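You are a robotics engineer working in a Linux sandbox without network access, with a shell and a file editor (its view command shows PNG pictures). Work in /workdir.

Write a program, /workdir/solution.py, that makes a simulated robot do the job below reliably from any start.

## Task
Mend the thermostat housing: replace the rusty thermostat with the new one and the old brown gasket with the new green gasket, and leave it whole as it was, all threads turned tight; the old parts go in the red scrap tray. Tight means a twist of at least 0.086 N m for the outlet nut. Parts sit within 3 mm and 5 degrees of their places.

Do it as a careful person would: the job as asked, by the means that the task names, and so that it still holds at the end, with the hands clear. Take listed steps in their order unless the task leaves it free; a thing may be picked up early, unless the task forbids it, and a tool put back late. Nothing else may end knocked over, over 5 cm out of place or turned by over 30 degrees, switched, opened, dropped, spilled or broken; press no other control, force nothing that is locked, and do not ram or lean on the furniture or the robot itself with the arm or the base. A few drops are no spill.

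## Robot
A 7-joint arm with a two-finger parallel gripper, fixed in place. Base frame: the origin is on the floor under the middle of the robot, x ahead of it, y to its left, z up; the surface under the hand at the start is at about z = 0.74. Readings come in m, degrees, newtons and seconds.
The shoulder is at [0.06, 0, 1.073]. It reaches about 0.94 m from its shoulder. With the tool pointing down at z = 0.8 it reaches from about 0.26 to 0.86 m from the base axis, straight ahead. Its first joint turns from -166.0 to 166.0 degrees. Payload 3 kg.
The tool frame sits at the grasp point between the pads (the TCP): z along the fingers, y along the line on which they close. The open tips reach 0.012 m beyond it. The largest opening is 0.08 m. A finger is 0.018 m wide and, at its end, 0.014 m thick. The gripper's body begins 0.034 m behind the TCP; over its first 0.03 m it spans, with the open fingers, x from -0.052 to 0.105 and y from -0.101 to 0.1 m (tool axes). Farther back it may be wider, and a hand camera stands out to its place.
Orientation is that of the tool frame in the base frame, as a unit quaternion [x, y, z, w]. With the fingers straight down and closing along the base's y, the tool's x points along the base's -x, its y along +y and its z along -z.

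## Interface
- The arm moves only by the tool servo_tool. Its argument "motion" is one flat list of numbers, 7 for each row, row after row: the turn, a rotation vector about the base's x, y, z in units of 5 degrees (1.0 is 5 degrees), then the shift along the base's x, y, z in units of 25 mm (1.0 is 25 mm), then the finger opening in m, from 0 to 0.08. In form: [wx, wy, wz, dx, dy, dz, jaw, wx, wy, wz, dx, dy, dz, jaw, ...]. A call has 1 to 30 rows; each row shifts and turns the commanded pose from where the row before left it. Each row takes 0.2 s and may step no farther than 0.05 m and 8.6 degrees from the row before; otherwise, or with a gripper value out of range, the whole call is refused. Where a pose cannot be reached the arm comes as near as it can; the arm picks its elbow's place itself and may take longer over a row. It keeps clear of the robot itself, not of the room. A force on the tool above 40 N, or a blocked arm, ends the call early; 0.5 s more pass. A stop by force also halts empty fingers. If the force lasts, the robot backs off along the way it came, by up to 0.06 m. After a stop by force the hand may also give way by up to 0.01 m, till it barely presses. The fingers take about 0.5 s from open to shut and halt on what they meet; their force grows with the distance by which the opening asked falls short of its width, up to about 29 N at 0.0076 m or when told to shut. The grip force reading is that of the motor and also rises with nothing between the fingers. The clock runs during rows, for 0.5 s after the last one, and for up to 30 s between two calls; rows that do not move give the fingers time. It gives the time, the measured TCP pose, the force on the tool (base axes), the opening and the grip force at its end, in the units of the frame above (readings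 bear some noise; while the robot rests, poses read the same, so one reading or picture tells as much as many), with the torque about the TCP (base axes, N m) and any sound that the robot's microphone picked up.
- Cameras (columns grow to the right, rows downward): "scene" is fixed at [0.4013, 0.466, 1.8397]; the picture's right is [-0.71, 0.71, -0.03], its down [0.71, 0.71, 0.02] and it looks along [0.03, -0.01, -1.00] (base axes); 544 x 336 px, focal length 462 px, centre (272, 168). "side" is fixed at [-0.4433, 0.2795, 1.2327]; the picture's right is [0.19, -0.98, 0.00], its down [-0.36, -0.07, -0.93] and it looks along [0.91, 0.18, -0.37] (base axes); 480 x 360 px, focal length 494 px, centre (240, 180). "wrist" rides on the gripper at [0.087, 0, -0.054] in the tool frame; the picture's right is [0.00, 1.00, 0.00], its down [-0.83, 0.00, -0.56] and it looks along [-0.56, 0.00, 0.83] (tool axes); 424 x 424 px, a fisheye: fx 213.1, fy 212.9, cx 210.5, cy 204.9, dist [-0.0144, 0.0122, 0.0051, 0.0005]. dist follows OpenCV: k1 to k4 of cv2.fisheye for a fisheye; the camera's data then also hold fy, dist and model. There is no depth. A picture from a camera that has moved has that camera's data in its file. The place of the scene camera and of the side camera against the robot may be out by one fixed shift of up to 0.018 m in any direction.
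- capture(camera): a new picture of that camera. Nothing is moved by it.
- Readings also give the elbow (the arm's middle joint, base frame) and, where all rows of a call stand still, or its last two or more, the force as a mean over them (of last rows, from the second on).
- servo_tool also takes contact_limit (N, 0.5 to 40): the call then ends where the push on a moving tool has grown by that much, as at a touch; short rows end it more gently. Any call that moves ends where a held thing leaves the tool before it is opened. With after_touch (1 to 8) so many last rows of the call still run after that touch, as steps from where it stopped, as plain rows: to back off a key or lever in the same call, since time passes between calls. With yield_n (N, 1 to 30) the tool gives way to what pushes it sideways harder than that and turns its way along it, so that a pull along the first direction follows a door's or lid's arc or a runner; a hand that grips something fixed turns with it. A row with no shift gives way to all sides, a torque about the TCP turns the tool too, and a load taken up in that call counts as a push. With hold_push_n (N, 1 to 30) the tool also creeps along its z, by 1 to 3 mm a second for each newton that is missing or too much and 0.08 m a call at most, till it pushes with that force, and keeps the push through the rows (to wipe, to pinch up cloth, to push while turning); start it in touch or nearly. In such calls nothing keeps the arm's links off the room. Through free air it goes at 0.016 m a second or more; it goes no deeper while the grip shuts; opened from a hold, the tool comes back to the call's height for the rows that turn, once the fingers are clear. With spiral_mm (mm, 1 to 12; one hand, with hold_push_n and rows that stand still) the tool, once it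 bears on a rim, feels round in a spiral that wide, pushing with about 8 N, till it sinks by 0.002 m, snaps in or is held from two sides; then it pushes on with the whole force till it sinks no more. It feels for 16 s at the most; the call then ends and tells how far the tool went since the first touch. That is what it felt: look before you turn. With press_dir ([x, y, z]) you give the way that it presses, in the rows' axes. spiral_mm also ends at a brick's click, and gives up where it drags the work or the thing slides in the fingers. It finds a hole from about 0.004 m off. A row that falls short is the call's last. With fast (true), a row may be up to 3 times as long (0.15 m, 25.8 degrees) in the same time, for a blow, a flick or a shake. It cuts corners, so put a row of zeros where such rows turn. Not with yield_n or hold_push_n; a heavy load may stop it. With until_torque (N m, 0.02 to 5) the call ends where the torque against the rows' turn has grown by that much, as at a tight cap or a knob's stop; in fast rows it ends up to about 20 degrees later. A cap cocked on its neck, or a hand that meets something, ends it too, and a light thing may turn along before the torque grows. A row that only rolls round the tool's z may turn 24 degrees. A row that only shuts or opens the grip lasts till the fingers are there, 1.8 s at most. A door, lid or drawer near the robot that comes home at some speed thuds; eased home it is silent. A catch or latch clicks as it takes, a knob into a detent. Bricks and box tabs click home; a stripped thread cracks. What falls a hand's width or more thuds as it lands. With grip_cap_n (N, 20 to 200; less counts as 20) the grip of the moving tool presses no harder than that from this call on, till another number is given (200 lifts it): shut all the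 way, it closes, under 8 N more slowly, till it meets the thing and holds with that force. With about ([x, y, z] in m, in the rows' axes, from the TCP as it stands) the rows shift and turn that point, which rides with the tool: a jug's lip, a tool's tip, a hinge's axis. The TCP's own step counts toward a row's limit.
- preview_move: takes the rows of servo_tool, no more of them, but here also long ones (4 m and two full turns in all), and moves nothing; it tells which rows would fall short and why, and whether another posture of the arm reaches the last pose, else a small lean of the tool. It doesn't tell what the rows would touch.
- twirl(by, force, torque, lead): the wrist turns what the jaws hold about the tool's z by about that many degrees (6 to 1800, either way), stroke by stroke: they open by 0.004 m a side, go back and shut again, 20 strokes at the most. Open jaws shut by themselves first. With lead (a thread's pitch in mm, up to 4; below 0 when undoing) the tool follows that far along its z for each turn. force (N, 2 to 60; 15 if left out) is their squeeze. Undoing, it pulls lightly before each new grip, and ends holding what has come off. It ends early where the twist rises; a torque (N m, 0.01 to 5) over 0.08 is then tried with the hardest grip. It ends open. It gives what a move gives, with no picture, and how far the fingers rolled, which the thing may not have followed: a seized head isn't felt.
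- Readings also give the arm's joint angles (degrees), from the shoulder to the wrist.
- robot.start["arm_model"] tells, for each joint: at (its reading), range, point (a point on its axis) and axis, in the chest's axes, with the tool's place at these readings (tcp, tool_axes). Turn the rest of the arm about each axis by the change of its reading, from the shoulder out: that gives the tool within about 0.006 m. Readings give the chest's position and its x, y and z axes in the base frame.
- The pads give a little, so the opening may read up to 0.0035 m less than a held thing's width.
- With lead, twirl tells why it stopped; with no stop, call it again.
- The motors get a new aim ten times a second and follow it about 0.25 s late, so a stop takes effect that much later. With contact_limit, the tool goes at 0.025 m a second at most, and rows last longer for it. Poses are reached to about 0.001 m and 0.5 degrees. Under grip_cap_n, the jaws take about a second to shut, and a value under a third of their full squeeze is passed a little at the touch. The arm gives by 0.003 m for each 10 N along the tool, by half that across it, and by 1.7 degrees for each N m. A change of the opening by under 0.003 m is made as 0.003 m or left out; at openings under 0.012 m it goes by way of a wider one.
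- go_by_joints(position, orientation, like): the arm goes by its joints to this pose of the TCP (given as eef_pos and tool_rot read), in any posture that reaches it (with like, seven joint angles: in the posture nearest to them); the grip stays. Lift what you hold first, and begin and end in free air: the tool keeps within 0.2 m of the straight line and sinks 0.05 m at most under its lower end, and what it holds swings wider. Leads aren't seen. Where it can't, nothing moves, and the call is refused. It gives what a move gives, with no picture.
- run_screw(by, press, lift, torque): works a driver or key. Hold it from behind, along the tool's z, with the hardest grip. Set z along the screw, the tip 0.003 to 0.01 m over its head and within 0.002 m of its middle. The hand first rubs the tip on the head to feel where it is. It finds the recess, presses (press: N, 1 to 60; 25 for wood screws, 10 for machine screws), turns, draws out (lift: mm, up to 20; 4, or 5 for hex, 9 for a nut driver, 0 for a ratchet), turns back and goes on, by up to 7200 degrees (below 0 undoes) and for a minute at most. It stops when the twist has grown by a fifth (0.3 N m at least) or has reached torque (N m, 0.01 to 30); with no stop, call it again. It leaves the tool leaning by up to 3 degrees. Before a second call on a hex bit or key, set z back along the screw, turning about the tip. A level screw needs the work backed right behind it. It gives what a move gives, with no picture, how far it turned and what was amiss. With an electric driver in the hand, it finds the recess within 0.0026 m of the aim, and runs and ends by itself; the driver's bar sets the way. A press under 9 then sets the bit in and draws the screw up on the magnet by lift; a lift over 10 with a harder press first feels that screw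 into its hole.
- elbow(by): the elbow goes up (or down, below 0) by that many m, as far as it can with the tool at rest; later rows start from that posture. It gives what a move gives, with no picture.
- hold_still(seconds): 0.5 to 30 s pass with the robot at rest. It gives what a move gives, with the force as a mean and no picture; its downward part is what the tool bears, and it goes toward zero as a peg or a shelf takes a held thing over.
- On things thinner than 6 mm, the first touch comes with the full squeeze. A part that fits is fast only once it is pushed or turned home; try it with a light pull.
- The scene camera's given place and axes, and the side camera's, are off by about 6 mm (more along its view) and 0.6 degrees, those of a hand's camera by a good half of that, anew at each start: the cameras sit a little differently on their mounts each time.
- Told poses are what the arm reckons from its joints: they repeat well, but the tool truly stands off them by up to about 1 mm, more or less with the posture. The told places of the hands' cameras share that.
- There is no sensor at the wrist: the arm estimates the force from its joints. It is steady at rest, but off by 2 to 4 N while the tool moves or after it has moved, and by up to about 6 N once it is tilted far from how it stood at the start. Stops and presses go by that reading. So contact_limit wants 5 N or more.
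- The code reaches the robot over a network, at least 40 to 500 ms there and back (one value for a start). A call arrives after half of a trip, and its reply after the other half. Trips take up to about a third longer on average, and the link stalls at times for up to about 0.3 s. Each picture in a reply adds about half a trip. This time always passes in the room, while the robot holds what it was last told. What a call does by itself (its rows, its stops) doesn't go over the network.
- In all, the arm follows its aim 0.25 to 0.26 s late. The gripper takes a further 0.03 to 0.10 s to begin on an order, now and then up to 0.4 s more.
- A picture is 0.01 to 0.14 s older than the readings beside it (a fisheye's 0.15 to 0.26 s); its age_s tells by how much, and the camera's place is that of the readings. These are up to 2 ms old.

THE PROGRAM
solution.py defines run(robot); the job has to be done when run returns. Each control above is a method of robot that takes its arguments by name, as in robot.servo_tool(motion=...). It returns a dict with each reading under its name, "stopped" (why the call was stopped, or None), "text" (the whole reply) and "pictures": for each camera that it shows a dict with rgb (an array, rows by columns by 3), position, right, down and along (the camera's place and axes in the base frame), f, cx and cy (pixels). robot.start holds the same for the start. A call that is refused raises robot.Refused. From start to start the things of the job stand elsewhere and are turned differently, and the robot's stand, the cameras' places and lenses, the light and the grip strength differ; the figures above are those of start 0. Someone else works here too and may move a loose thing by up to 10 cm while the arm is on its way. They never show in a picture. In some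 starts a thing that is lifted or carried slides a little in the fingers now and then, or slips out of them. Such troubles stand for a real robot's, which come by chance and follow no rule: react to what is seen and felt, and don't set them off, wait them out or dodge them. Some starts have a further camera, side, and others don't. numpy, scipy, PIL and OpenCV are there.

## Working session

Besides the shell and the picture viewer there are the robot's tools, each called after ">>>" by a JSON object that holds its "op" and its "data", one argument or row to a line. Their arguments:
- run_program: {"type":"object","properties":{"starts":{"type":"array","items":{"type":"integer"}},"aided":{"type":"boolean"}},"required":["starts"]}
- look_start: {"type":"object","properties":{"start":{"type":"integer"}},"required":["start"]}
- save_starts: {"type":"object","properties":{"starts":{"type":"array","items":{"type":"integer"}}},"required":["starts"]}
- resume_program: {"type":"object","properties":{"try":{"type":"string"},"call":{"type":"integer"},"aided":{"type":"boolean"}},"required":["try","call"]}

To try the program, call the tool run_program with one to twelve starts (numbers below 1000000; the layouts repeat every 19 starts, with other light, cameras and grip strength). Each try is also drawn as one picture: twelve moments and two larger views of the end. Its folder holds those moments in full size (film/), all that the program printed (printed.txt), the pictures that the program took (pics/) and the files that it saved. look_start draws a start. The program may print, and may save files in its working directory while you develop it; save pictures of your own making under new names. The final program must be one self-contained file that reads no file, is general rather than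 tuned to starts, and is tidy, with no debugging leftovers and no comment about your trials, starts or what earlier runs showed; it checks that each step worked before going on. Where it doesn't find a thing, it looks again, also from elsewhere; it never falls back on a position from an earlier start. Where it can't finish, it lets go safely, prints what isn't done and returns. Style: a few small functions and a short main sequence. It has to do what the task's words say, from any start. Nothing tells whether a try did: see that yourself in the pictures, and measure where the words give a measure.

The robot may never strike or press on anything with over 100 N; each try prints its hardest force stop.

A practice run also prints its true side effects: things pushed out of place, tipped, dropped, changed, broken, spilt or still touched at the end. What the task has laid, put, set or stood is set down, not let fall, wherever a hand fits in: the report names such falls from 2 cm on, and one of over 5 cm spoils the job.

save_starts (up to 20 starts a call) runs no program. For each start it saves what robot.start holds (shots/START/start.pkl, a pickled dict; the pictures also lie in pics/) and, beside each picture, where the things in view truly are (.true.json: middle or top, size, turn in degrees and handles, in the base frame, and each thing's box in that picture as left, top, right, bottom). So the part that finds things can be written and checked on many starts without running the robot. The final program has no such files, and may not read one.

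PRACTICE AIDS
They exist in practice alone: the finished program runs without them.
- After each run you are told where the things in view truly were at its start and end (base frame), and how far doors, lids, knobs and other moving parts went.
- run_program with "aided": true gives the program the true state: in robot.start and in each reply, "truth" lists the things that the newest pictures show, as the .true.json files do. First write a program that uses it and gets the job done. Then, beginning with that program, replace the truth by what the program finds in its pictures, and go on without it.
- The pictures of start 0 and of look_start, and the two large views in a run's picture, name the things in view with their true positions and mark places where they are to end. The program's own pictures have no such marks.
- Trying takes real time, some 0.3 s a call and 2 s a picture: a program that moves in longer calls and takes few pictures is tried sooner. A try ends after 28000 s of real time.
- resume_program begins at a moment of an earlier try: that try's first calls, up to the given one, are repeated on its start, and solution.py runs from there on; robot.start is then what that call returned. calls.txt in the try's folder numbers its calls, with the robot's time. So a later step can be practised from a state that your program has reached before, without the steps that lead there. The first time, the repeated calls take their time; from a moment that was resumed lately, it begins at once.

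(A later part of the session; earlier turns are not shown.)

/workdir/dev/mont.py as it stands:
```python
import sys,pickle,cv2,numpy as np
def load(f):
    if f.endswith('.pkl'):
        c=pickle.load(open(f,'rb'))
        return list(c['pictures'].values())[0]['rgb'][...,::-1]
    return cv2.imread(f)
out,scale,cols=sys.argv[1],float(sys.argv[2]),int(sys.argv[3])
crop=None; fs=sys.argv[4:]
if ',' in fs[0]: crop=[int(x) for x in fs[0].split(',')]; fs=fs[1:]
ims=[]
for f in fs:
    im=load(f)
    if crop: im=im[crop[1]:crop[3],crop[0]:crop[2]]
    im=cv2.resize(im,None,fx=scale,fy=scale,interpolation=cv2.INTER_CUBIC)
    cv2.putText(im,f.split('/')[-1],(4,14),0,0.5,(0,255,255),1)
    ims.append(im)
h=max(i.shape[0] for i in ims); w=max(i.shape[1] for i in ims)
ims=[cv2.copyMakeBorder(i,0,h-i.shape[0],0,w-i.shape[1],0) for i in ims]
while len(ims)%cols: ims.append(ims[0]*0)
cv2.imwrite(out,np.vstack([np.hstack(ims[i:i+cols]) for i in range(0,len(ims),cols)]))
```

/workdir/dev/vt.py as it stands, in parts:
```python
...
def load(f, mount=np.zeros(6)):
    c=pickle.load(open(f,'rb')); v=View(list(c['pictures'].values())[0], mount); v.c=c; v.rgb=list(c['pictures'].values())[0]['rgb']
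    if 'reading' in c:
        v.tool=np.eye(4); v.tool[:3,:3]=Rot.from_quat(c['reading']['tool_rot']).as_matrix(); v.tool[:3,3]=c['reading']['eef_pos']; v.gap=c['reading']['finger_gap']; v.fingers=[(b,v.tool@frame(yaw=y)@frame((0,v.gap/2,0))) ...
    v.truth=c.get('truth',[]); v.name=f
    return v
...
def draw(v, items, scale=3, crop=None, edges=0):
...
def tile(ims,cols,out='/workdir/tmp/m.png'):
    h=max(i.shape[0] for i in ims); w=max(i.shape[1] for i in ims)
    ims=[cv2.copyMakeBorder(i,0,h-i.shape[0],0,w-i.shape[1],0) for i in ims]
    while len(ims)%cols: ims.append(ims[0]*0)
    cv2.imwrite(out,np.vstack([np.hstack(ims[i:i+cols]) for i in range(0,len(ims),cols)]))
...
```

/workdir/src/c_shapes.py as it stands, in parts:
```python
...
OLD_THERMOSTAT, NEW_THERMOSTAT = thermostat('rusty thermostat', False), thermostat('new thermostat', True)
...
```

```bash
cd /workdir; R=runs/012_start9; python dev/mont.py tmp/m.png 1.1 3 $R/v1.pkl $R/v2.pkl $R/v3.pkl $R/v4.pkl $R/v5.pkl $R/v7.pkl; grep -h "new_thermostat \[v1 v2" runs/012_start*/log.txt | cut -c1-300; grep -h -E "= (calibrate|find )" runs/012_start*/log.txt; tail -3 runs/012_start17/log.txt; cat runs/012_start0/calls.txt | head -8 | cut -c1-200
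```

```text
  25   41.7   = sightings  new_thermostat [v1 v2 v3] -> [[0.8086 <335.0 355.4 741.1 y131.0 t1.1>] [0.8086 <335.0 355.4 741.1 y131.0 t1.1>] [0.808 <335.0 355.4 741.1 y130.1 t1.2>] [0.5378 <348.6 335.9 753.3 y122.4 t58.7>] ..39] (7.5s)
  25   44.8   = sightings  new_thermostat [v1 v2 v3] -> [[0.7858 <385.9 463.7 739.1 y120.4 t1.4>] [0.7857 <385.9 463.7 739.1 y120.4 t1.4>] [0.7857 <385.9 463.7 739.1 y120.4 t1.4>] [0.5321 <374.1 481.8 749.4 y-57.6 t50.1>] ..35] (7.6s)
  25   44.1   = sightings  new_thermostat [v1 v2 v3] -> [[0.6655 <797.2 -266.9 736.5 y37.9 t2.3>] [0.6646 <797.2 -267.1 736.3 y42.1 t2.6>] [0.6601 <797.1 -266.9 736.4 y41.6 t2.3>] [0.4024 <780.1 -239.8 754.0 y43.7 t67.9>] ..36] (7.1s)
  25   45.8   = sightings  new_thermostat [v1 v2 v3] -> [[0.7454 <341.7 594.6 738.2 y-7.1 t0.7>] [0.7431 <341.7 594.6 738.2 y172.1 t0.7>] [0.7431 <341.7 594.6 738.2 y172.1 t0.7>] [0.4492 <321.9 599.8 747.1 y-12.5 t40.8>] ..29] (6.4s)
  25   48.4   = sightings  new_thermostat [v1 v2 v3] -> [[0.6265 <547.0 478.8 740.1 y115.7 t3.2>] [0.3923 <572.4 485.8 747.8 y-172.9 t57.4>] [0.3769 <229.0 802.6 747.8 y127.9 t66.5>] [0.3143 <272.0 736.8 772.0 y130.0 t65.0>] ..35] (7.2s)
  25   39.9   = sightings  new_thermostat [v1 v2 v3] -> [[0.3685 <304.5 728.7 748.5 y121.5 t61.4>] [0.3522 <400.2 627.6 750.8 y153.1 t67.5>] [0.3302 <972.4 -42.1 751.7 y-15.8 t63.3>] [0.2918 <312.1 695.1 771.4 y126.2 t69.2>] ..32] (6.7s)
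  25   41.7   = calibrate  -> <481.0 480.4 741.3 y45.0 t0.0> (1.2s)
  32   64.3  = find  -> <335.9 356.4 741.3 y129.5 t0.0> (1.4s)
  39   79.2  = find  -> <645.5 212.9 741.3 y120.2 t0.0> (1.5s)
  25   44.8   = calibrate  -> <409.9 623.1 741.0 y45.0 t0.0> (1.1s)
  32   67.7  = find  -> <385.9 464.5 741.0 y120.1 t0.0> (1.6s)
  39   79.2  = find  -> <705.1 561.5 741.0 y97.2 t0.0> (1.2s)
  25   44.1   = calibrate  -> <629.6 -50.2 739.2 y-0.2 t0.0> (1.2s)
  32   67.3  = find  -> <796.9 -265.1 739.2 y40.0 t0.0> (1.5s)
  39   82.6  = find  -> <502.2 -496.3 739.2 y138.3 t0.0> (1.6s)
  25   45.8   = calibrate  -> <480.7 622.1 739.7 y45.0 t0.0> (1.0s)
  32   67.9  = find  -> <342.0 595.3 739.7 y-6.9 t0.0> (1.9s)
  39   84.7  = find  -> <580.5 250.3 739.7 y33.4 t0.0> (1.6s)
  25   48.4   = calibrate  -> <410.2 550.6 739.8 y44.9 t0.0> (1.1s)
  32   73.5  = find  -> <546.5 479.4 739.8 y116.4 t0.0> (0.7s)
  39   88.1  = find  -> <725.8 377.5 739.8 y-90.4 t0.0> (1.4s)
  25   39.9   = calibrate  -> <516.2 445.1 740.2 y45.0 t0.0> (1.0s)
  39   79.2   = inspect  -> <705.1 561.5 741.0 y97.2 t0.0> (1.2s)
  39   79.2  = find  -> <705.1 561.5 741.0 y97.2 t0.0> (1.2s)
  39   79.2  end
1 3.7 s servo_tool
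2 4.8 s hold_still
3 5.0 s capture
4 6.6 s servo_tool
5 7.8 s servo_tool
6 9.0 s hold_still
7 9.1 s capture
8 12.6 s servo_tool
```

View /workdir/tmp/m.png

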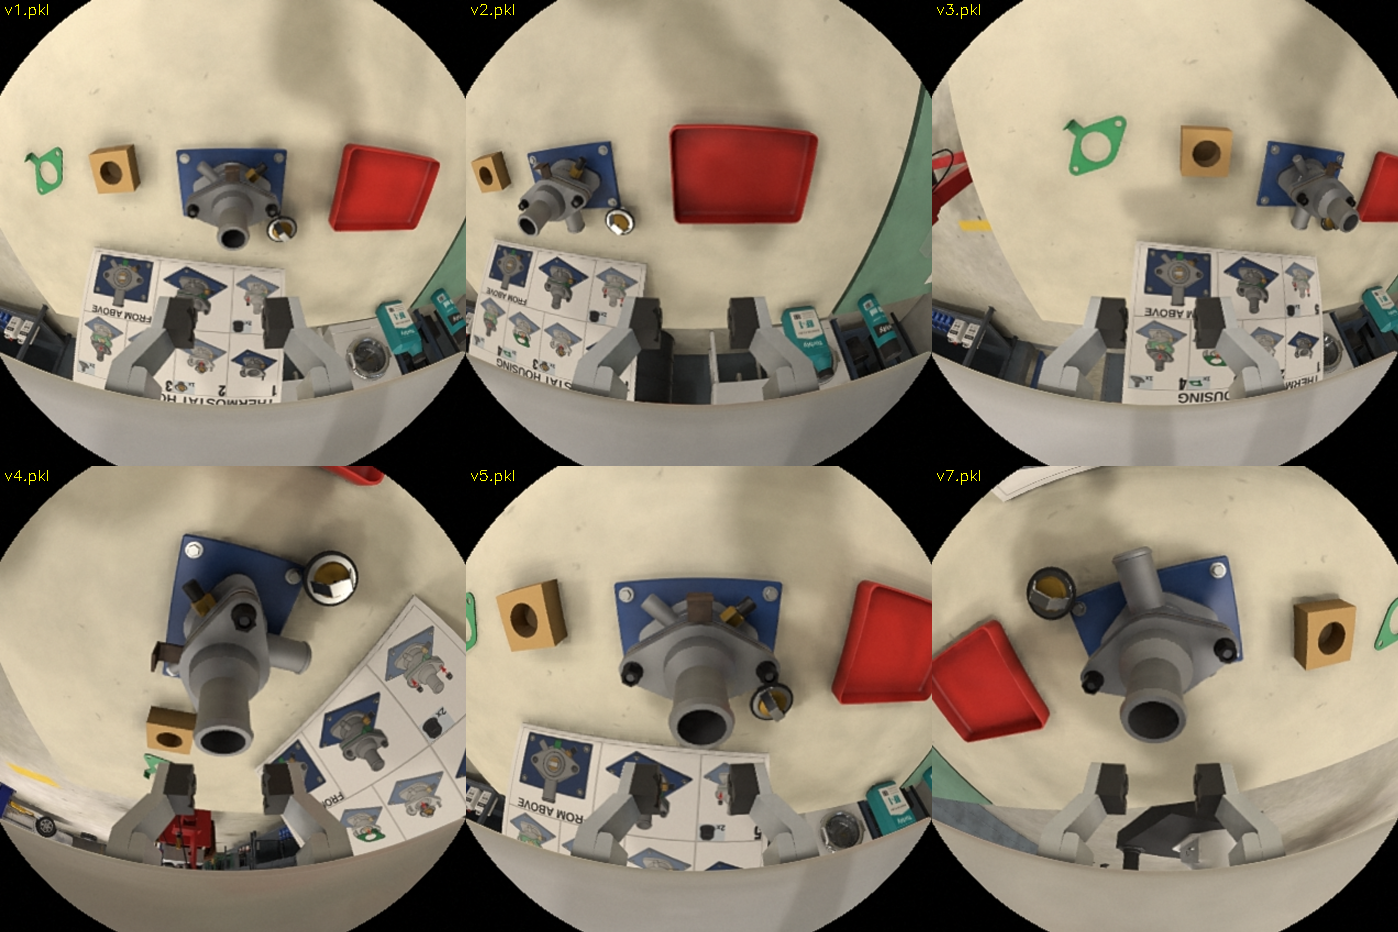

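```bash
cd /workdir; ls -la tmp/m.png
```

```text
-rw-r--r-- 1 agent agent 1660420 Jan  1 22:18 tmp/m.png
```

```bash
cd /workdir; cat > tmp/t1.py <<'E'
exec(open('dev/vt.py').read())
ims=[]
for s in (0,2,5,17,18):
    b=pickle.load(open(f'runs/012_start{s}/bench.pkl','rb'))
    for n in (8,9):
        v=load(f'runs/012_start{s}/v{n}.pkl',b['mount'])
        ims.append(draw(v,[(NEW_THERMOSTAT.shape,b['places']['new thermostat'])],scale=2.5,crop=130))
tile(ims,4)
E
python tmp/t1.py; sed -n 20,34p runs/012_start5/log.txt | cut -c1-330
```

```text
  25   48.4   = sightings  new_gasket [v1 v2 v3] -> [[0.8718 <724.9 376.3 739.9 y-90.4 t1.0>] [0.8718 <724.9 376.3 739.8 y-90.4 t1.0>] [0.8718 <724.9 376.3 739.8 y-90.4 t1.0>] [0.8718 <724.9 376.3 739.8 y-90.4 t1.0>] ..8] (1.8s)
  25   48.4   = sightings  new_thermostat [v1 v2 v3] -> [[0.6265 <547.0 478.8 740.1 y115.7 t3.2>] [0.3923 <572.4 485.8 747.8 y-172.9 t57.4>] [0.3769 <229.0 802.6 747.8 y127.9 t66.5>] [0.3143 <272.0 736.8 772.0 y130.0 t65.0>] ..35] (7.2s)
  25   48.4  {'housing': '<410.2 550.6 739.8 y44.9 t0.0>', 'rusty thermostat': '<410.2 550.6 779.8 y134.9 t0.0>', 'old gasket': '<410.2 550.6 809.8 y44.9 t0.0>', 'water outlet': '<410.2 550.6 812.8 y44.9 t0.0>', 'left nut': '<373.5 587.4 822.8 y44.9 t0.0>', 'right nut': '<446.9 513.7 822.8 y44.9 t0.0>', 'leaflet': '<530.7 684.7 
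  25   48.4  > find  new_thermostat
  26   62.7   > inspect  new_thermostat <545.9 477.9 739.8 y115.7 t0.0>
  29   67.8    look v8 <544.1 476.8 820.4 y14.5 t179.6> gap 0.0798
  32   73.5    look v9 <544.2 477.1 820.7 y-75.3 t179.8> gap 0.0798
  32   73.5    = sightings  new_thermostat [v8 v9] <545.9 477.9 739.8 y115.7 t0.0> 0.06 -> [[0.5256 <546.2 479.6 738.9 y116.4 t0.9>]] (0.1s)
  32   73.5   = inspect  -> <546.5 479.4 739.8 y116.4 t0.0> (0.7s)
  32   73.5  = find  -> <546.5 479.4 739.8 y116.4 t0.0> (0.7s)
  32   73.5  > find  new_gasket
  33   75.3   > inspect  new_gasket <725.1 376.3 739.8 y-90.4 t0.0>
  36   80.7    look v10 <723.1 385.3 787.2 y-89.5 t179.8> gap 0.0798
  39   88.1    look v11 <723.2 386.1 787.7 y120.3 t179.7> gap 0.0798
  39   88.1    = sightings  new_gasket [v10 v11] <725.1 376.3 739.8 y-90.4 t0.0> 0.06 -> [[0.9217 <725.8 377.5 740.4 y-90.4 t0.4>] [0.8917 <725.8 377.5 740.4 y-90.4 t0.4>] [0.7499 <725.8 377.5 740.4 y89.6 t0.5>] [0.12 <711.0 376.1 763.5 y-105.9 t175.6>] ..5] (1.1s)
```

View /workdir/tmp/m.png

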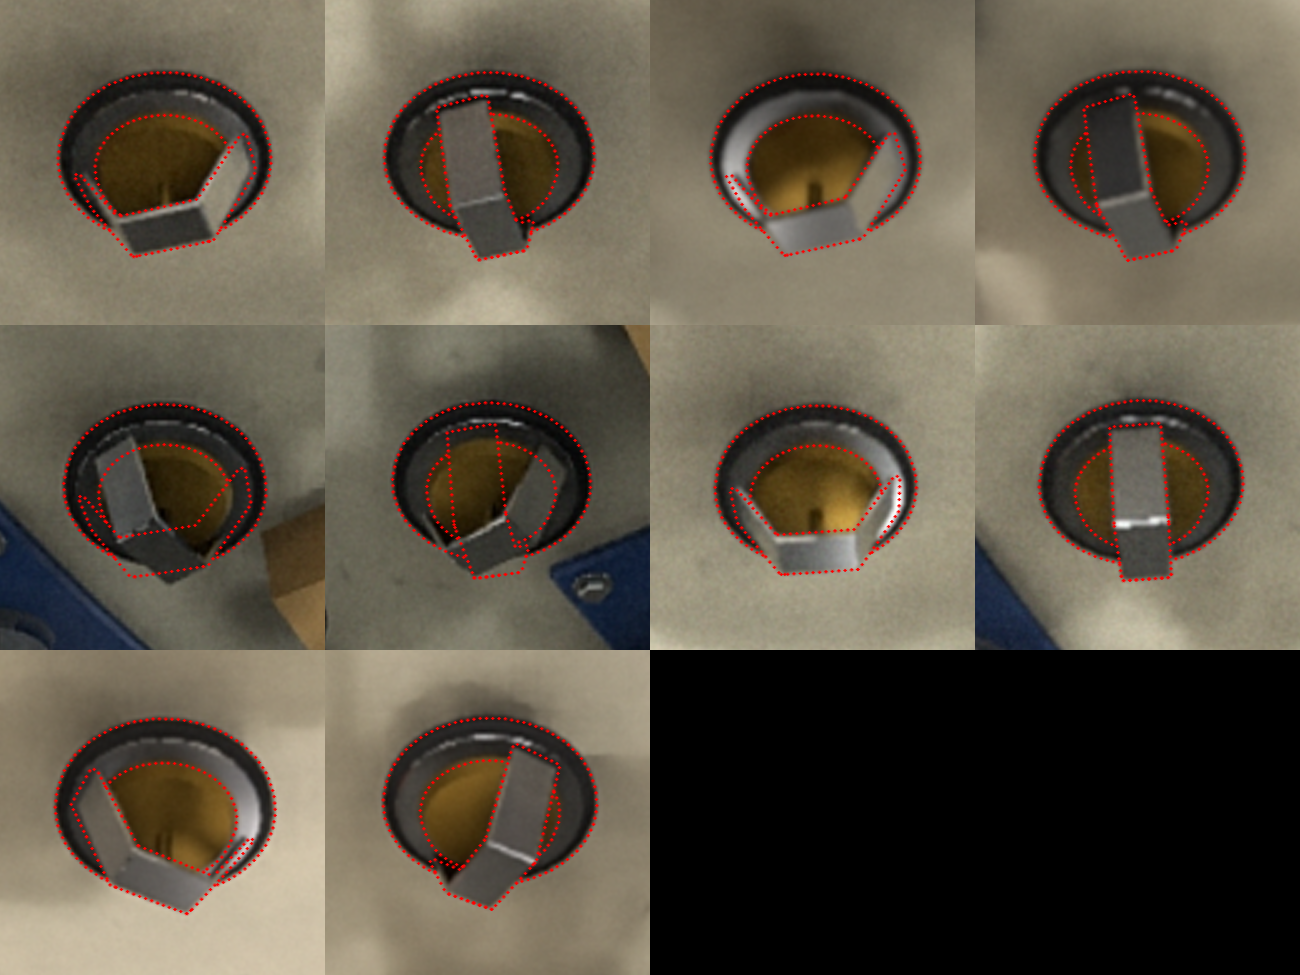

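```bash
cd /workdir; cat dev/base.py dev/e7.py dev/e5.py; cat dev/e8.py dev/e9.py
```

```text
import numpy as np, cv2, pickle, time
from scipy.spatial.transform import Rotation as Rot

def tool_R(yaw, pitch=0.0):
    return Rot.from_euler('ZY', [yaw, 180 + pitch], degrees=True)

LOG = open('log.txt', 'w')
def log(*a): print(*a, file=LOG, flush=True)

class Arm:
    def __init__(s, robot):
        s.r = robot; s.last = robot.start; s.jaw = min(0.08, robot.start['finger_gap'])
        s.sync(0.0)
    def sync(s, near):
        s.p = s.pos; s.R = s.rot
        s.y = near + (s.yaw - near + 180) % 360 - 180
        z = Rot.from_euler('z', -s.y, degrees=True).apply(s.R.as_matrix()[:, 2])
        s.pitch = np.degrees(np.arctan2(-z[0], -z[2]))
    @property
    def pos(s): return np.array(s.last['eef_pos'])
    @property
    def rot(s): return Rot.from_quat(s.last['tool_rot'])
    @property
    def yaw(s):
        y = s.rot.as_matrix()[:, 1]
        return np.degrees(np.arctan2(-y[0], y[1]))
    def plan(s, pos=None, yaw=None, jaw=None, pitch=None, step=0.04, turn=8.0, n=1):
        pos = s.p if pos is None else np.array(pos, float)
        yaw = s.y if yaw is None else yaw
        pitch = s.pitch if pitch is None else pitch
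        if jaw is not None: s.jaw = jaw
        n = int(max(n, np.ceil(np.linalg.norm(pos - s.p) / step - 1e-6), np.ceil(np.hypot(yaw - s.y, pitch - s.pitch) / turn - 1e-6)))
        rows = []
        for i in range(1, n + 1):
            R = tool_R(s.y + (yaw - s.y) * i / n, s.pitch + (pitch - s.pitch) * i / n)
            rows.append(list((R * s.R.inv()).as_rotvec(degrees=True) / 5) + list((pos - s.p) / n / 0.025) + [s.jaw])
            s.R = R
        s.p, s.y, s.pitch = pos, yaw, pitch
        return rows
    def run(s, rows, **k):
        for i in range(0, len(rows), 30):
            s.last = s.r.servo_tool(motion=[float(v) for r in rows[i:i + 30] for v in r], **k)
            if s.last['stopped']:
                s.sync(s.y); break
        return s.last
    def go(s, pos=None, yaw=None, jaw=None, pitch=None, step=0.04, turn=8.0, n=1, **k):
        return s.run(s.plan(pos, yaw, jaw, pitch, step, turn, n), **k)
    def settle(s, tol=0.0004, n=4):
        for i in range(n):
            e = s.p - s.pos
            if np.abs(e).max() < tol: break
            s.run([[0, 0, 0, *(0.8 * e / 0.025), s.jaw]])
    def touch(s, z, limit=6, step=0.0012):
        return s.go([*s.p[:2], z], step=step, contact_limit=limit)
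    def up(s, z): return s.go([*s.p[:2], z])
    def say(s, tag=''):
        l = s.last
        log(tag, 't', l['clock'], 'p', l['eef_pos'], 'e', np.round((s.pos - s.p) * 1000, 1), 'yaw %.1f' % s.yaw, 'F', l['wrist_force'], 'M', l['moment'], 'gap', l['finger_gap'], 'g', l['grasp_force'], 'J7', l['joint angles'][6], l['stopped'] or '', [k + ':' + str(l[k]) for k in l if 'sound' in k or 'hear' in k] or '')
    def snap(s, name, cam='wrist'):
        c = s.r.capture(camera=cam)
        c['reading'] = {k: v for k, v in s.last.items() if k != 'pictures'}
        pickle.dump(c, open(f'{name}.pkl', 'wb'))
        return c
    def truth(s, name):
        return [(t['centre'], t['yaw'], t['tilt'], t['foot_top_z']) for t in s.last['truth'] if name in t['name'] and 'centre' in t]

def true_housing(robot):
    t = [t for t in robot.start['truth'] if t['name'] == 'water outlet'][0]
    ang = t['yaw'] + 90
    u = np.array([np.cos(np.radians(ang)), np.sin(np.radians(ang))]); v = np.array([-u[1], u[0]])
    c = np.array(t['centre'][:2])
    return round(c @ u, 2) * u + round(c @ v, 2) * v, u, v, ang
def put(a, xy, z, jaw, name, yaw=None):
    a.go([*xy, a.p[2]], yaw)
    a.go([*xy, z + 0.03]); a.snap(name + '_held')
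    a.go([*xy, z + 0.007]); a.touch(z - 0.006); a.say('put ' + name)
    a.go(jaw=jaw); a.up(z + 0.04); a.snap(name + '_put'); a.up(0.9)

def run(robot):
    a = Arm(robot); a.jaw = 0.0
    a.sync(45)
    ang = 45; u = np.array([1, 1]) / 2 ** .5; v = np.array([-1, 1]) / 2 ** .5; H = 0.68 * u
    a.snap('s0')
    a.go([*H, 0.885], step=0.003); a.snap('cling0')
    for i in range(6):
        a.last = robot.hold_still(seconds=2); log(a.truth('brown'))
    a.snap('cling1')
    a.go([*H, 0.92], step=0.005)
    O = H - 0.22 * u + 0.10 * v
    put(a, O, 0.802, 0.055, 'outlet'); log(a.truth('water'))
    a.go([*H, 0.90], ang, jaw=0.08); a.snap('open_a')
    a.go([*H, 0.86]); a.snap('open_b')
    a.go([*H, 0.86], ang + 90); a.snap('open_c')
    T = H - 0.0555 * u
    a.go([*T, 0.86], jaw=0.016); a.snap('og_a')
    a.go([*T, 0.84]); a.settle(); a.touch(0.8275, step=0.003); a.say('og down'); a.snap('og_b')
    a.go(jaw=0); a.say('og grip'); a.snap('og_c')
    a.go([*T, 0.86], step=0.004, contact_limit=25); a.say('og lift'); a.snap('og_d'); log(a.truth('brown'))
    put(a, H + 0.32 * v - 0.05 * u, 0.7615, 0.016, 'og'); log(a.truth('brown'))
    a.go([*H, 0.90], ang + 90, jaw=0.03)
    a.go([*H, 0.85]); a.settle(); a.touch(0.832, step=0.003)
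    a.go(jaw=0); a.say('ot grip')
    a.go([*H, 0.89], step=0.004, contact_limit=25); a.say('ot lift')
    put(a, H + 0.22 * v - 0.03 * u, 0.796, 0.03, 'ot'); log(a.truth('rusty'))
    # new thermostat
    P = np.array([0.335, 0.357])
    a.go([*P, 0.90], 130, jaw=0.03); a.go([*P, 0.83]); a.snap('nt_a')
    a.go([*P, 0.81]); a.settle(); a.touch(0.792, step=0.003); a.snap('nt_b')
    a.go(jaw=0); a.say('nt grip'); a.snap('nt_c')
    a.go([*P, 0.82], step=0.01); a.snap('nt_d'); a.up(0.895)
    a.go([*H, 0.895], 135); a.snap('nt_e')
    a.go([*H, 0.865]); a.settle(); a.say(); a.snap('nt_f'); log(a.truth('new th'))
    a.go([*H, 0.84], step=0.003, contact_limit=8); a.say(); a.settle(); a.snap('nt_g')
    a.touch(0.826); a.say('nt seat'); log(a.truth('new th')); a.snap('nt_h')
    a.go(jaw=0.03); a.up(0.86); a.snap('nt_i'); log(a.truth('new th')); a.up(0.9)
    # new gasket
    g = np.radians(30); n = np.array([np.sin(g), -np.cos(g)])
    T = np.array([0.650, 0.204]) + 0.045 * n
    a.go([*T, 0.9], 30, jaw=0.016); a.go([*T, 0.79]); a.snap('ng_a')
    a.go([*T, 0.77]); a.settle(); a.touch(0.7575, step=0.003); a.snap('ng_b')
    a.go(jaw=0); a.say('ng grip'); a.snap('ng_c'); log(a.truth('green'))
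    a.go([*T, 0.79], step=0.01); a.snap('ng_d'); log(a.truth('green')); a.up(0.87)
    T = H - 0.0555 * u
    a.go([*T, 0.87], -45); a.say(); a.snap('ng_e')
    a.go([*T, 0.856]); a.settle(); a.say(); a.snap('ng_f'); log(a.truth('green'))
    a.touch(0.822); a.say('ng seat'); log(a.truth('green')); a.snap('ng_g')
    a.go(jaw=0.016); a.up(0.86); a.snap('ng_h'); log(a.truth('green')); a.up(0.92)
    # outlet
    a.go([*O, 0.92], 45, jaw=0.055); a.go([*O, 0.84]); a.snap('o_a'); log(a.truth('water'))
    a.go([*O, 0.82]); a.settle(); a.touch(0.802, step=0.004)
    a.go(jaw=0); a.say('o grip'); a.snap('o_b')
    a.up(0.915); a.go([*H, 0.915]); a.go([*H, 0.901]); a.settle(); a.say(); a.snap('o_c'); log(a.truth('water'))
    a.touch(0.869); a.say('o seat'); log(a.truth('water'), a.truth('green')); a.snap('o_d')
    a.go(jaw=0.055); a.up(0.93); a.snap('o_e'); log(a.truth('water'), a.truth('green'))
    # nut
    P = H - 0.13 * u - 0.09 * v
    a.go([*P, 0.93], 45, jaw=0.03, pitch=-15); a.go([*P, 0.79]); a.snap('n_a'); log(a.truth('nut'))
    a.go([*P, 0.77]); a.settle(); a.touch(0.7582, step=0.003); a.snap('n_b')
    a.go(jaw=0); a.say('n grip'); a.snap('n_c')
    a.up(0.79); a.snap('n_d'); a.up(0.87)
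    N = H - 0.052 * v
    a.go([*N - 0.03 * v, 0.87], 165); a.go([*N, 0.87]); a.snap('n_e')
    a.go([*N, 0.857]); a.settle(); a.say(); a.snap('n_f'); log(a.truth('nut'))
def unscrew(a, N, out):
    a.go([*N, 0.95], out + 30, jaw=0.024, pitch=-15)
    a.go([*N, 0.87], out); a.snap(f'nut{out:.0f}_a')
    a.go([*N, 0.85], out - 30); a.settle()
    a.go([*N, 0.8415], contact_limit=8); a.say('down')
    z = 0.8415
    for i in range(45):
        rows = []
        if i:
            rows = a.plan(jaw=0.024)
            a.p = a.p + np.array([0.3, 0.3, 0.7]) * (a.pos - a.p)
            rows += a.plan([*N, z], yaw=out - 30, turn=20) + a.plan()
        rows += a.plan(jaw=0.0)
        z += 0.00125 / 6
        rows += a.plan([*N, z], yaw=out + 30, turn=20)
        a.run(rows, fast=True); a.say(f'turn {i}')
        if i >= 34:
            z0 = a.pos[2]
            a.go(a.p + [0, 0, 0.004]); a.say('pull'); log(a.truth('nut'))
            if a.pos[2] - z0 > 0.0025: break
            a.go(a.p - [0, 0, 0.004])
    a.go([*N, 0.87]); a.snap(f'nut{out:.0f}_b')
    a.go(yaw=out); a.snap(f'nut{out:.0f}_c')
    a.up(0.92)

def put(a, xy, z, jaw, name, yaw=None):
    a.go([*xy, a.p[2]], yaw)
    a.go([*xy, z + 0.03]); a.snap(name + '_held')
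    a.go([*xy, z + 0.005]); a.touch(z - 0.006); a.say('put ' + name)
    a.go(jaw=jaw); a.up(z + 0.04); a.snap(name + '_put'); log(a.last['truth']); a.up(0.93)

def run(robot):
    a = Arm(robot)
    H, u, v, ang = true_housing(robot)
    for k, (du, dv, z, y, p) in enumerate([(-0.03, 0, 0.97, 0, 0), (0, -0.03, 0.95, 90, 0), (0, 0.0, 0.96, 180, 0), (0, 0.03, 0.95, -75, 0), (0.0, 0, 0.93, 0, 25), (-0.03, 0, 0.93, 0, -25)]):
        a.go([*H + du * u + dv * v, z], ang + y, pitch=p); a.snap(f'cal{k}')
    unscrew(a, H + 0.052 * v, ang - 90)
    put(a, H - 0.14 * u + 0.14 * v, 0.758, 0.03, 'nutA', ang)
    unscrew(a, H - 0.052 * v, ang + 90)
    put(a, H - 0.13 * u - 0.09 * v, 0.758, 0.03, 'nutB', ang)
    a.go([*H, 0.93], ang, jaw=0.055, pitch=0); a.snap('out_a')
    a.go([*H, 0.89]); a.settle(); a.go([*H, 0.875]); a.snap('out_b')
    a.go(jaw=0); a.say('outlet grip'); a.snap('out_c')
    a.go([*H, 0.905], step=0.005, contact_limit=25); a.say('outlet lift'); a.snap('out_d')
    a.up(0.96); a.say(); a.snap('out_e')
    put(a, H - 0.22 * u + 0.17 * v, 0.802, 0.055, 'outlet')
    a.go([*H, 0.93], ang, jaw=0.08); a.snap('open_a')
    a.go([*H, 0.86]); a.snap('open_b')
    a.go([*H, 0.86], ang + 90); a.snap('open_c')
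    T = H - 0.0555 * u
    a.go([*T, 0.86], jaw=0.016); a.snap('og_a')
    a.go([*T, 0.84]); a.settle(); a.touch(0.8275, step=0.003); a.say('og down'); a.snap('og_b')
    a.go(jaw=0); a.say('og grip'); a.snap('og_c')
    a.go([*T, 0.86], step=0.004, contact_limit=25); a.say('og lift'); a.snap('og_d'); log(a.truth('brown'))
    a.up(0.9)
    put(a, H + 0.30 * v - 0.055 * u, 0.762, 0.016, 'og')
    a.go([*H, 0.93], ang + 90, jaw=0.03)
    a.go([*H, 0.86]); a.snap('ot_a')
    a.go([*H, 0.85]); a.settle(); a.touch(0.832, step=0.003); a.say('ot down'); a.snap('ot_b')
    a.go(jaw=0); a.say('ot grip'); a.snap('ot_c')
    a.go([*H, 0.88], step=0.004, contact_limit=25); a.say('ot lift'); a.snap('ot_d'); log(a.truth('rusty'))
    a.up(0.92)
    put(a, H + 0.22 * v - 0.04 * u, 0.796, 0.03, 'ot')
    a.go([*H, 0.93], ang, jaw=0.08); a.snap('bare_a')
    a.go([*H, 0.86]); a.snap('bare_b')
    a.go([*H, 0.86], ang + 90); a.snap('bare_c')
    a.go([*H, 0.835], ang + 90); a.snap('bare_d')
    a.up(0.93)
def run(robot):
    a = Arm(robot); a.jaw = 0.0
    a.sync(165)
    u = np.array([1, 1]) / 2 ** .5; v = np.array([-1, 1]) / 2 ** .5; H = 0.68 * u
    N = H - 0.052 * v
    a.snap('s0')
    nut = lambda: [t for t in a.truth('nut') if t[0][2] > 0.8]
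    off = np.array([0.0031, -0.0009])
    a.go([*N - off, 0.857]); a.settle(); a.say(); log(nut())
    a.touch(0.844); a.say('touch'); log(nut()); a.snap('s1')
    z = a.pos[2]
    # turn about the stud's axis
    rows = []
    for y in np.linspace(165, 105, 9)[1:]:
        o = Rot.from_euler('z', y - 165, degrees=True).apply([*off, 0])[:2]
        rows += a.plan([*N - o, z - 0.002], y)
    a.run(rows); a.say('first'); log(nut()); a.snap('s2')
    a.up(a.p[2] + 0.005); a.say('pull'); log(nut())
    a.up(a.p[2] - 0.003)
    z = 0.8490
    for i in range(34):
        rows = a.plan(jaw=0.024) + a.plan([*N, z], yaw=165, turn=20) + a.plan() + a.plan(jaw=0.0)
        z -= 0.00125 / 6
        rows += a.plan([*N, z], yaw=105, turn=20)
        a.run(rows, fast=True)
        if i % 4 == 0 or i > 30: a.say(f'turn {i}'); log(nut())
    a.go(jaw=0.024); a.go([*N, 0.8415], yaw=165); a.say('open')
def run(robot):
    a = Arm(robot); a.jaw = 0.024
    a.sync(165)
    u = np.array([1, 1]) / 2 ** .5; v = np.array([-1, 1]) / 2 ** .5; H = 0.68 * u
    N = H - 0.052 * v
    a.snap('s0')
    nut = lambda: [t[1] for t in a.truth('nut') if t[0][2] > 0.8]
    for k in range(3):
        a.go([*N, 0.8425], 165, jaw=0.024); a.settle(0.0006)
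        a.go(jaw=0); a.say('grip')
        for y in range(160, 104, -5):
            a.go(yaw=y); l = a.last
            log(y, 'yaw %.1f' % a.yaw, nut(), 'Mz', l['moment'][2], 'gap', l['finger_gap'], 'F', l['wrist_force'], [x for x in l['text'].split('\n') if not x.startswith(('clock', 'eef', 'tool_rot', 'wrist_f', 'moment', 'finger', 'grasp', 'joint', 'elbow', 'chest'))])
        a.go(jaw=0.024); a.say('open'); log(nut())
    a.up(0.87); a.snap('s1')
```

```bash
cd /workdir; cat > tmp/t2.py <<'E'
import cv2
im=cv2.imread('start0/pics/000_side.png'); print(im.shape)
cv2.imwrite('tmp/m.png',cv2.resize(im,None,fx=2.5,fy=2.5,interpolation=cv2.INTER_CUBIC))
E
python tmp/t2.py; ls runs; cat runs/009*/log.txt 2>/dev/null | cut -c1-200 | head -60
```

```text
(360, 480, 3)
002_start0
003_start0
004_start0
005_start0
005_start12
005_start17
006_start0
006_start8
007_start0
008_start0
009_start0
010_start0
011_start1
011_start10
011_start11
011_start13
011_start2
011_start3
011_start4
011_start5
011_start6
011_start7
011_start8
011_start9
012_start0
012_start17
012_start18
012_start2
012_start5
012_start9
 t 495.6 p [0.5142, 0.4453, 0.8569] e [-0.3  0.3 -0.1] yaw 164.8 F [-0.5, -0.5, 0.3] M [0.15, -0.09, 0.04] gap 0.0125 g 29.3 J7 -143.7  
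[([0.517, 0.444, 0.845], 15.0, 0, [0.838, 0.851])]
touch t 497.7 p [0.5144, 0.4452, 0.8492] e [0. 0. 0.] yaw 164.8 F [-1.7, 1.4, -0.7] M [-0.09, -0.17, 0.3] gap 0.0125 g 29.1 J7 -144.0 stopped in row 7: the force on the tool changed by as much as was 
[([0.518, 0.444, 0.836], 15.0, 0, [0.83, 0.842])]
first t 500.1 p [0.5166, 0.4474, 0.8487] e [-0.2  0.2  1.5] yaw 105.2 F [3.2, -0.1, 1.8] M [0.1, -0.03, 0.17] gap 0.0125 g 28.6 J7 -98.1  
[([0.518, 0.444, 0.836], -45.0, 0, [0.83, 0.842])]
pull t 501.2 p [0.5166, 0.4474, 0.8487] e [-0.2  0.2 -3.5] yaw 105.2 F [4.4, 2.3, -6.8] M [0.2, -0.09, 0.15] gap 0.0125 g 29.3 J7 -98.1  
[([0.518, 0.444, 0.836], -45.0, 0, [0.83, 0.842])]
turn 0 t 505.3 p [0.5176, 0.4442, 0.8479] e [-0.   0.1 -0.9] yaw 105.3 F [0.6, 0.3, 0.1] M [-0.07, -0.21, -0.02] gap 0.0125 g 29.0 J7 -98.4  
[([0.518, 0.444, 0.836], -105.0, 0, [0.83, 0.842])]
turn 4 t 516.5 p [0.5175, 0.4443, 0.8476] e [-0.1  0.2 -0.4] yaw 105.0 F [0.7, 1.3, -0.4] M [0.21, -0.03, 0.08] gap 0.0125 g 28.7 J7 -98.3  
[([0.518, 0.444, 0.835], 14.0, 0, [0.829, 0.841])]
turn 8 t 529.0 p [0.5173, 0.4457, 0.8459] e [-0.3  1.6 -1.2] yaw 105.3 F [-0.8, 2.9, 0.0] M [0.26, 0.06, 0.07] gap 0.0125 g 29.0 J7 -98.0  
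[([0.518, 0.444, 0.834], 135.0, 0, [0.828, 0.84])]
turn 12 t 541.8 p [0.5175, 0.4446, 0.8449] e [-0.1  0.5 -1.4] yaw 104.8 F [0.0, 0.7, 0.6] M [0.12, -0.03, 0.0] gap 0.0125 g 28.7 J7 -97.4  
[([0.518, 0.444, 0.834], -106.0, 0, [0.828, 0.84])]
turn 16 t 554.2 p [0.5176, 0.4446, 0.8436] e [-0.   0.5 -1.9] yaw 105.0 F [-2.0, 1.3, 0.2] M [0.14, -0.34, 0.03] gap 0.0125 g 28.9 J7 -97.5  
[([0.518, 0.444, 0.833], 14.0, 0, [0.827, 0.839])]
turn 20 t 566.0 p [0.5177, 0.4445, 0.843] e [ 0.1  0.4 -1.6] yaw 105.0 F [-1.6, 1.6, 0.5] M [0.21, -0.07, 0.03] gap 0.0125 g 29.1 J7 -96.9  
[([0.518, 0.444, 0.832], 135.0, 0, [0.826, 0.838])]
turn 24 t 577.8 p [0.5175, 0.4448, 0.8421] e [-0.1  0.7 -1.7] yaw 105.1 F [1.1, 5.2, 0.4] M [0.01, -0.11, -0.05] gap 0.0125 g 28.9 J7 -97.1  
[([0.518, 0.444, 0.831], -105.0, 0, [0.825, 0.837])]
turn 28 t 589.7 p [0.5173, 0.4452, 0.8415] e [-0.3  1.1 -1.5] yaw 105.4 F [0.0, 2.5, 0.3] M [0.16, -0.28, 0.07] gap 0.0125 g 28.9 J7 -97.4  
[([0.518, 0.444, 0.83], 16.0, 0, [0.824, 0.836])]
turn 31 t 599.0 p [0.5176, 0.444, 0.8411] e [-0.  -0.1 -1.2] yaw 105.6 F [0.0, -1.4, 4.9] M [0.02, 0.12, 0.02] gap 0.0125 g 29.0 J7 -97.5  
[([0.518, 0.444, 0.83], -164.0, 0, [0.824, 0.836])]
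turn 32 t 602.3 p [0.5177, 0.4445, 0.8387] e [ 0.1  0.4 -3.4] yaw 105.0 F [0.6, 0.9, -1.3] M [0.35, -0.15, 0.18] gap 0.0146 g 29.0 J7 -97.3  
[([0.518, 0.444, 0.829], 130.0, 0, [0.823, 0.835])]
turn 33 t 605.6 p [0.5178, 0.4442, 0.84] e [ 0.2  0.1 -1.9] yaw 105.3 F [0.1, -1.8, 2.2] M [0.22, -0.03, -0.02] gap 0.0125 g 28.7 J7 -97.1  
[([0.518, 0.444, 0.829], 76.0, 0, [0.823, 0.835])]
open t 608.9 p [0.5177, 0.4435, 0.8385] e [ 0.1 -0.6 -3. ] yaw 165.3 F [0.9, -1.1, 3.0] M [0.15, 0.07, 0.11] gap 0.0245 g 0.0 J7 -143.3  
```

View /workdir/tmp/m.png

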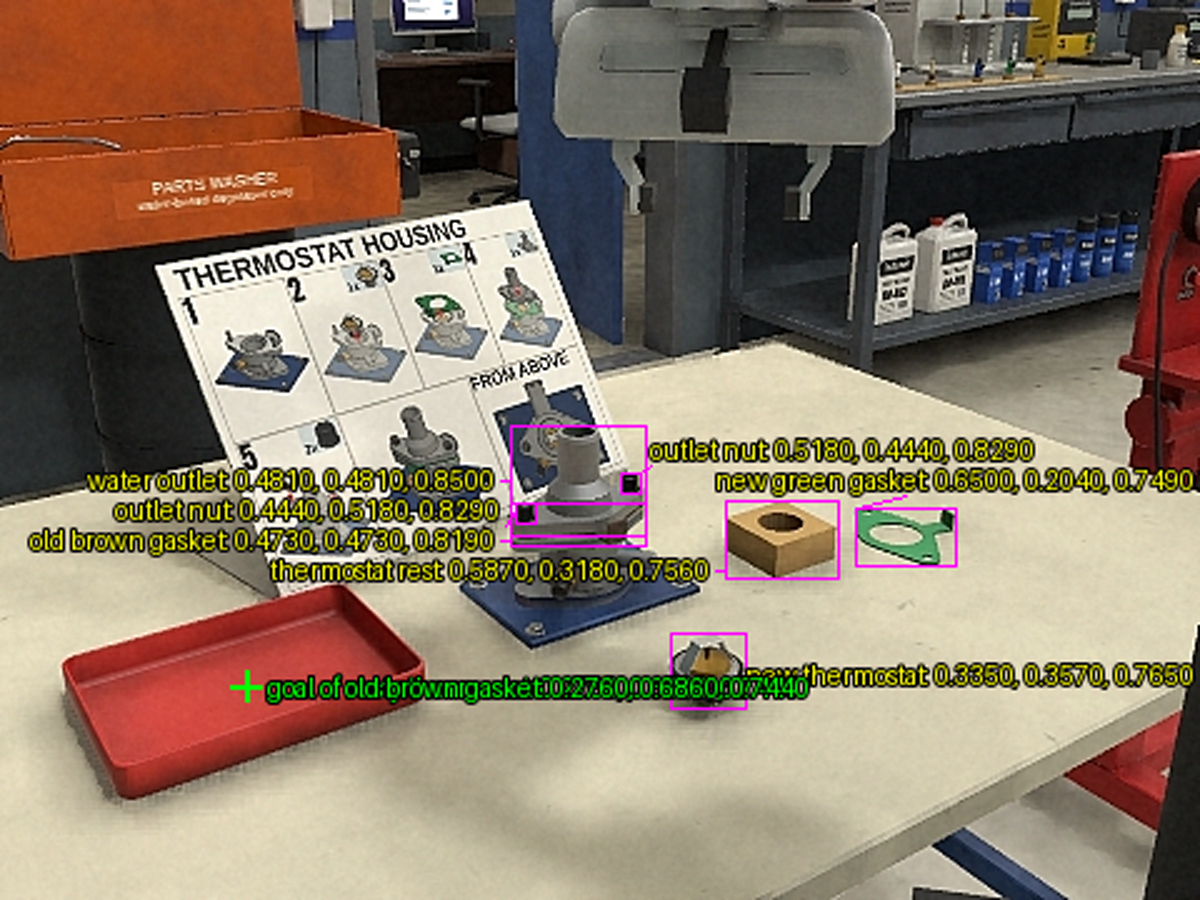

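```bash
cd /workdir; cat runs/010*/log.txt | cut -c1-220 | head -50; grep -E "^(turn 3|pull)" runs/006_start0/log.txt | cut -c1-170 | head -14
```

```text
grip t 611.8 p [0.5175, 0.4442, 0.8427] e [-0.1  0.1  0.2] yaw 165.1 F [-0.6, -0.1, 0.0] M [-0.05, -0.01, 0.13] gap 0.0125 g 28.7 J7 -142.2  
160 yaw 159.8 [70.0] Mz 0.14 gap 0.0125 F [0.1, -0.1, 1.0] []
155 yaw 155.0 [65.0] Mz 0.14 gap 0.0125 F [0.9, 1.0, -1.7] []
150 yaw 149.9 [60.0] Mz 0.09 gap 0.0125 F [0.7, 0.7, -0.9] []
145 yaw 145.0 [55.0] Mz 0.03 gap 0.0125 F [-0.9, 0.1, -0.8] []
140 yaw 139.9 [50.0] Mz 0.15 gap 0.0125 F [0.9, -1.0, -2.1] []
135 yaw 134.9 [45.0] Mz 0.18 gap 0.0125 F [0.2, -1.3, -1.2] []
130 yaw 130.0 [40.0] Mz -0.1 gap 0.0125 F [-0.4, 0.3, 0.3] []
125 yaw 124.8 [35.0] Mz 0.21 gap 0.0125 F [-0.1, -0.6, 0.5] []
120 yaw 120.0 [30.0] Mz 0.14 gap 0.0125 F [1.0, 0.6, -0.3] []
115 yaw 114.9 [25.0] Mz 0.12 gap 0.0125 F [0.8, 0.3, 0.5] []
110 yaw 110.0 [21.0] Mz 0.14 gap 0.0125 F [-0.7, -0.7, -1.4] []
105 yaw 105.1 [17.0] Mz 0.22 gap 0.0125 F [-0.3, -0.3, -1.0] []
open t 622.9 p [0.5176, 0.4443, 0.8424] e [-0.   0.2 -0.1] yaw 105.0 F [0.0, -0.5, -1.4] M [-0.06, 0.06, 0.09] gap 0.0245 g 0.0 J7 -96.0  
[17.0]
grip t 626.2 p [0.5176, 0.4443, 0.8427] e [-0.   0.2  0.2] yaw 165.0 F [-1.3, -1.9, -0.2] M [0.01, -0.2, 0.15] gap 0.0125 g 28.8 J7 -142.4  
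160 yaw 160.3 [15.0] Mz 0.39 gap 0.0125 F [0.4, -0.6, -0.4] []
155 yaw 155.0 [14.0] Mz 0.21 gap 0.013 F [0.5, -0.7, -1.1] []
150 yaw 150.1 [14.0] Mz 0.38 gap 0.0134 F [0.7, -0.3, 1.1] []
145 yaw 145.3 [14.0] Mz 0.13 gap 0.0137 F [1.7, -1.5, -0.2] []
140 yaw 140.1 [14.0] Mz 0.13 gap 0.0139 F [0.4, 0.2, -0.6] []
135 yaw 134.8 [14.0] Mz 0.19 gap 0.0139 F [0.9, -1.9, 0.7] []
130 yaw 130.1 [14.0] Mz 0.17 gap 0.0139 F [0.6, -1.0, -0.7] []
125 yaw 124.9 [14.0] Mz 0.09 gap 0.0137 F [0.9, -0.1, 0.7] []
120 yaw 120.0 [14.0] Mz 0.05 gap 0.0134 F [1.8, -0.8, -0.1] []
115 yaw 114.7 [14.0] Mz -0.03 gap 0.0132 F [2.0, -2.2, -1.3] []
110 yaw 109.4 [14.0] Mz -0.06 gap 0.0125 F [0.8, -3.9, 3.0] []
105 yaw 104.8 [14.0] Mz 0.11 gap 0.0122 F [2.8, -2.9, 2.2] []
open t 637.9 p [0.5179, 0.4436, 0.8431] e [ 0.3 -0.5  0.6] yaw 104.9 F [0.1, -1.7, -0.4] M [0.15, 0.1, -0.01] gap 0.0242 g 0.0 J7 -96.2  
[14.0]
grip t 642.8 p [0.5174, 0.4442, 0.8427] e [-0.2  0.1  0.2] yaw 164.7 F [-0.2, 0.1, -0.7] M [0.07, 0.16, 0.12] gap 0.0125 g 28.6 J7 -141.8  
160 yaw 160.4 [14.0] Mz 0.32 gap 0.0125 F [-0.9, 1.4, -0.6] []
155 yaw 155.2 [14.0] Mz 0.04 gap 0.013 F [-0.9, -0.6, -1.7] []
150 yaw 150.3 [13.0] Mz 0.1 gap 0.0132 F [0.5, -1.6, 0.1] []
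145 yaw 145.1 [13.0] Mz 0.26 gap 0.0137 F [-0.3, -0.3, -0.3] []
140 yaw 140.1 [13.0] Mz 0.16 gap 0.0139 F [0.5, 0.3, 0.8] []
135 yaw 134.7 [13.0] Mz 0.07 gap 0.0139 F [-1.6, 0.1, -1.1] []
130 yaw 130.0 [13.0] Mz 0.24 gap 0.0139 F [-0.1, -1.0, -1.4] []
125 yaw 125.0 [13.0] Mz 0.01 gap 0.0137 F [1.4, -0.9, -0.7] []
120 yaw 119.9 [13.0] Mz 0.0 gap 0.0134 F [0.6, -0.6, 0.3] []
115 yaw 114.8 [13.0] Mz 0.03 gap 0.0132 F [1.0, -1.0, -1.6] []
110 yaw 109.6 [13.0] Mz 0.04 gap 0.0125 F [2.0, -1.4, 0.6] []
105 yaw 104.7 [13.0] Mz 0.02 gap 0.0122 F [1.0, -3.2, -0.9] []
open t 654.3 p [0.5173, 0.4441, 0.8435] e [-0.3  0.   1. ] yaw 104.7 F [0.6, -0.9, 0.1] M [0.21, 0.04, 0.26] gap 0.0242 g 0.1 J7 -95.7  
[13.0]
turn 3 t 41.4 p [0.4437, 0.5174, 0.8423] e [-0.4 -0.2 -0. ] yaw -14.7 F [1.2, -0.9, 1.0] M [0.17, -0.05, 0.1] gap 0.0125 g 29.3 J7 63.2  
turn 30 t 118.2 p [0.444, 0.5175, 0.8479] e [-0.1 -0.1 -0.1] yaw -14.7 F [-0.6, 0.2, 0.5] M [0.37, -0.2, 0.14] gap 0.0125 g 28.7 J7 57.0  
turn 31 t 121.8 p [0.4438, 0.5175, 0.8478] e [-0.3 -0.1 -0.4] yaw -15.1 F [-1.3, 0.1, 0.1] M [0.03, -0.15, 0.0] gap 0.0125 g 28.9 J7 56.9  
turn 32 t 124.7 p [0.4447, 0.5177, 0.85] e [0.6 0.1 1.6] yaw -14.9 F [2.7, -1.4, 0.1] M [0.19, -0.25, 0.12] gap 0.0125 g 29.3 J7 56.7  
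turn 33 t 127.4 p [0.4445, 0.5176, 0.8485] e [ 0.4 -0.  -0.1] yaw -14.9 F [1.7, -1.5, -0.1] M [-0.05, -0.05, 0.1] gap 0.0125 g 28.8 J7 56.4  
turn 34 t 130.2 p [0.4444, 0.5175, 0.8493] e [ 0.3 -0.1  0.5] yaw -14.7 F [1.8, 0.0, 0.0] M [0.1, -0.08, 0.13] gap 0.0125 g 28.5 J7 55.6  
pull t 131.1 p [0.4444, 0.5175, 0.8493] e [ 0.3 -0.1 -3.5] yaw -14.8 F [4.8, 2.5, -8.1] M [0.15, -0.07, 0.12] gap 0.0125 g 29.1 J7 55.7  
turn 35 t 135.0 p [0.4446, 0.5175, 0.8498] e [ 0.5 -0.1  0.8] yaw -15.0 F [2.2, -1.4, 0.7] M [0.03, -0.04, 0.0] gap 0.0125 g 28.9 J7 55.9  
pull t 135.9 p [0.4448, 0.5176, 0.8501] e [ 0.7 -0.  -2.9] yaw -15.2 F [4.6, 1.3, -6.0] M [0.04, -0.07, -0.01] gap 0.0125 g 29.0 J7 56.0  
turn 36 t 140.0 p [0.4435, 0.5175, 0.8489] e [-0.6 -0.1 -0.3] yaw -15.0 F [-1.2, -2.3, 0.8] M [0.25, -0.23, 0.22] gap 0.0125 g 28.6 J7 55.7  
pull t 141.6 p [0.4435, 0.518, 0.8518] e [-0.6  0.4 -1.4] yaw -15.1 F [-0.8, -0.5, -0.5] M [0.02, -0.15, 0.12] gap 0.0125 g 28.7 J7 55.9  
turn 3 t 178.6 p [0.518, 0.444, 0.8424] e [ 0.4 -0.1  0.1] yaw 165.6 F [2.3, 3.0, -1.2] M [-0.08, 0.14, 0.09] gap 0.0125 g 28.7 J7 -144.6  
turn 30 t 266.6 p [0.5181, 0.4439, 0.8478] e [ 0.5 -0.2 -0.2] yaw 164.6 F [9.8, 1.4, -0.4] M [0.14, -0.13, 0.01] gap 0.0125 g 28.8 J7 -142.1  
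turn 31 t 269.9 p [0.5175, 0.4444, 0.8487] e [-0.1  0.3  0.5] yaw 164.8 F [6.0, 1.0, -0.6] M [0.09, -0.23, 0.01] gap 0.0125 g 28.9 J7 -142.3  
```

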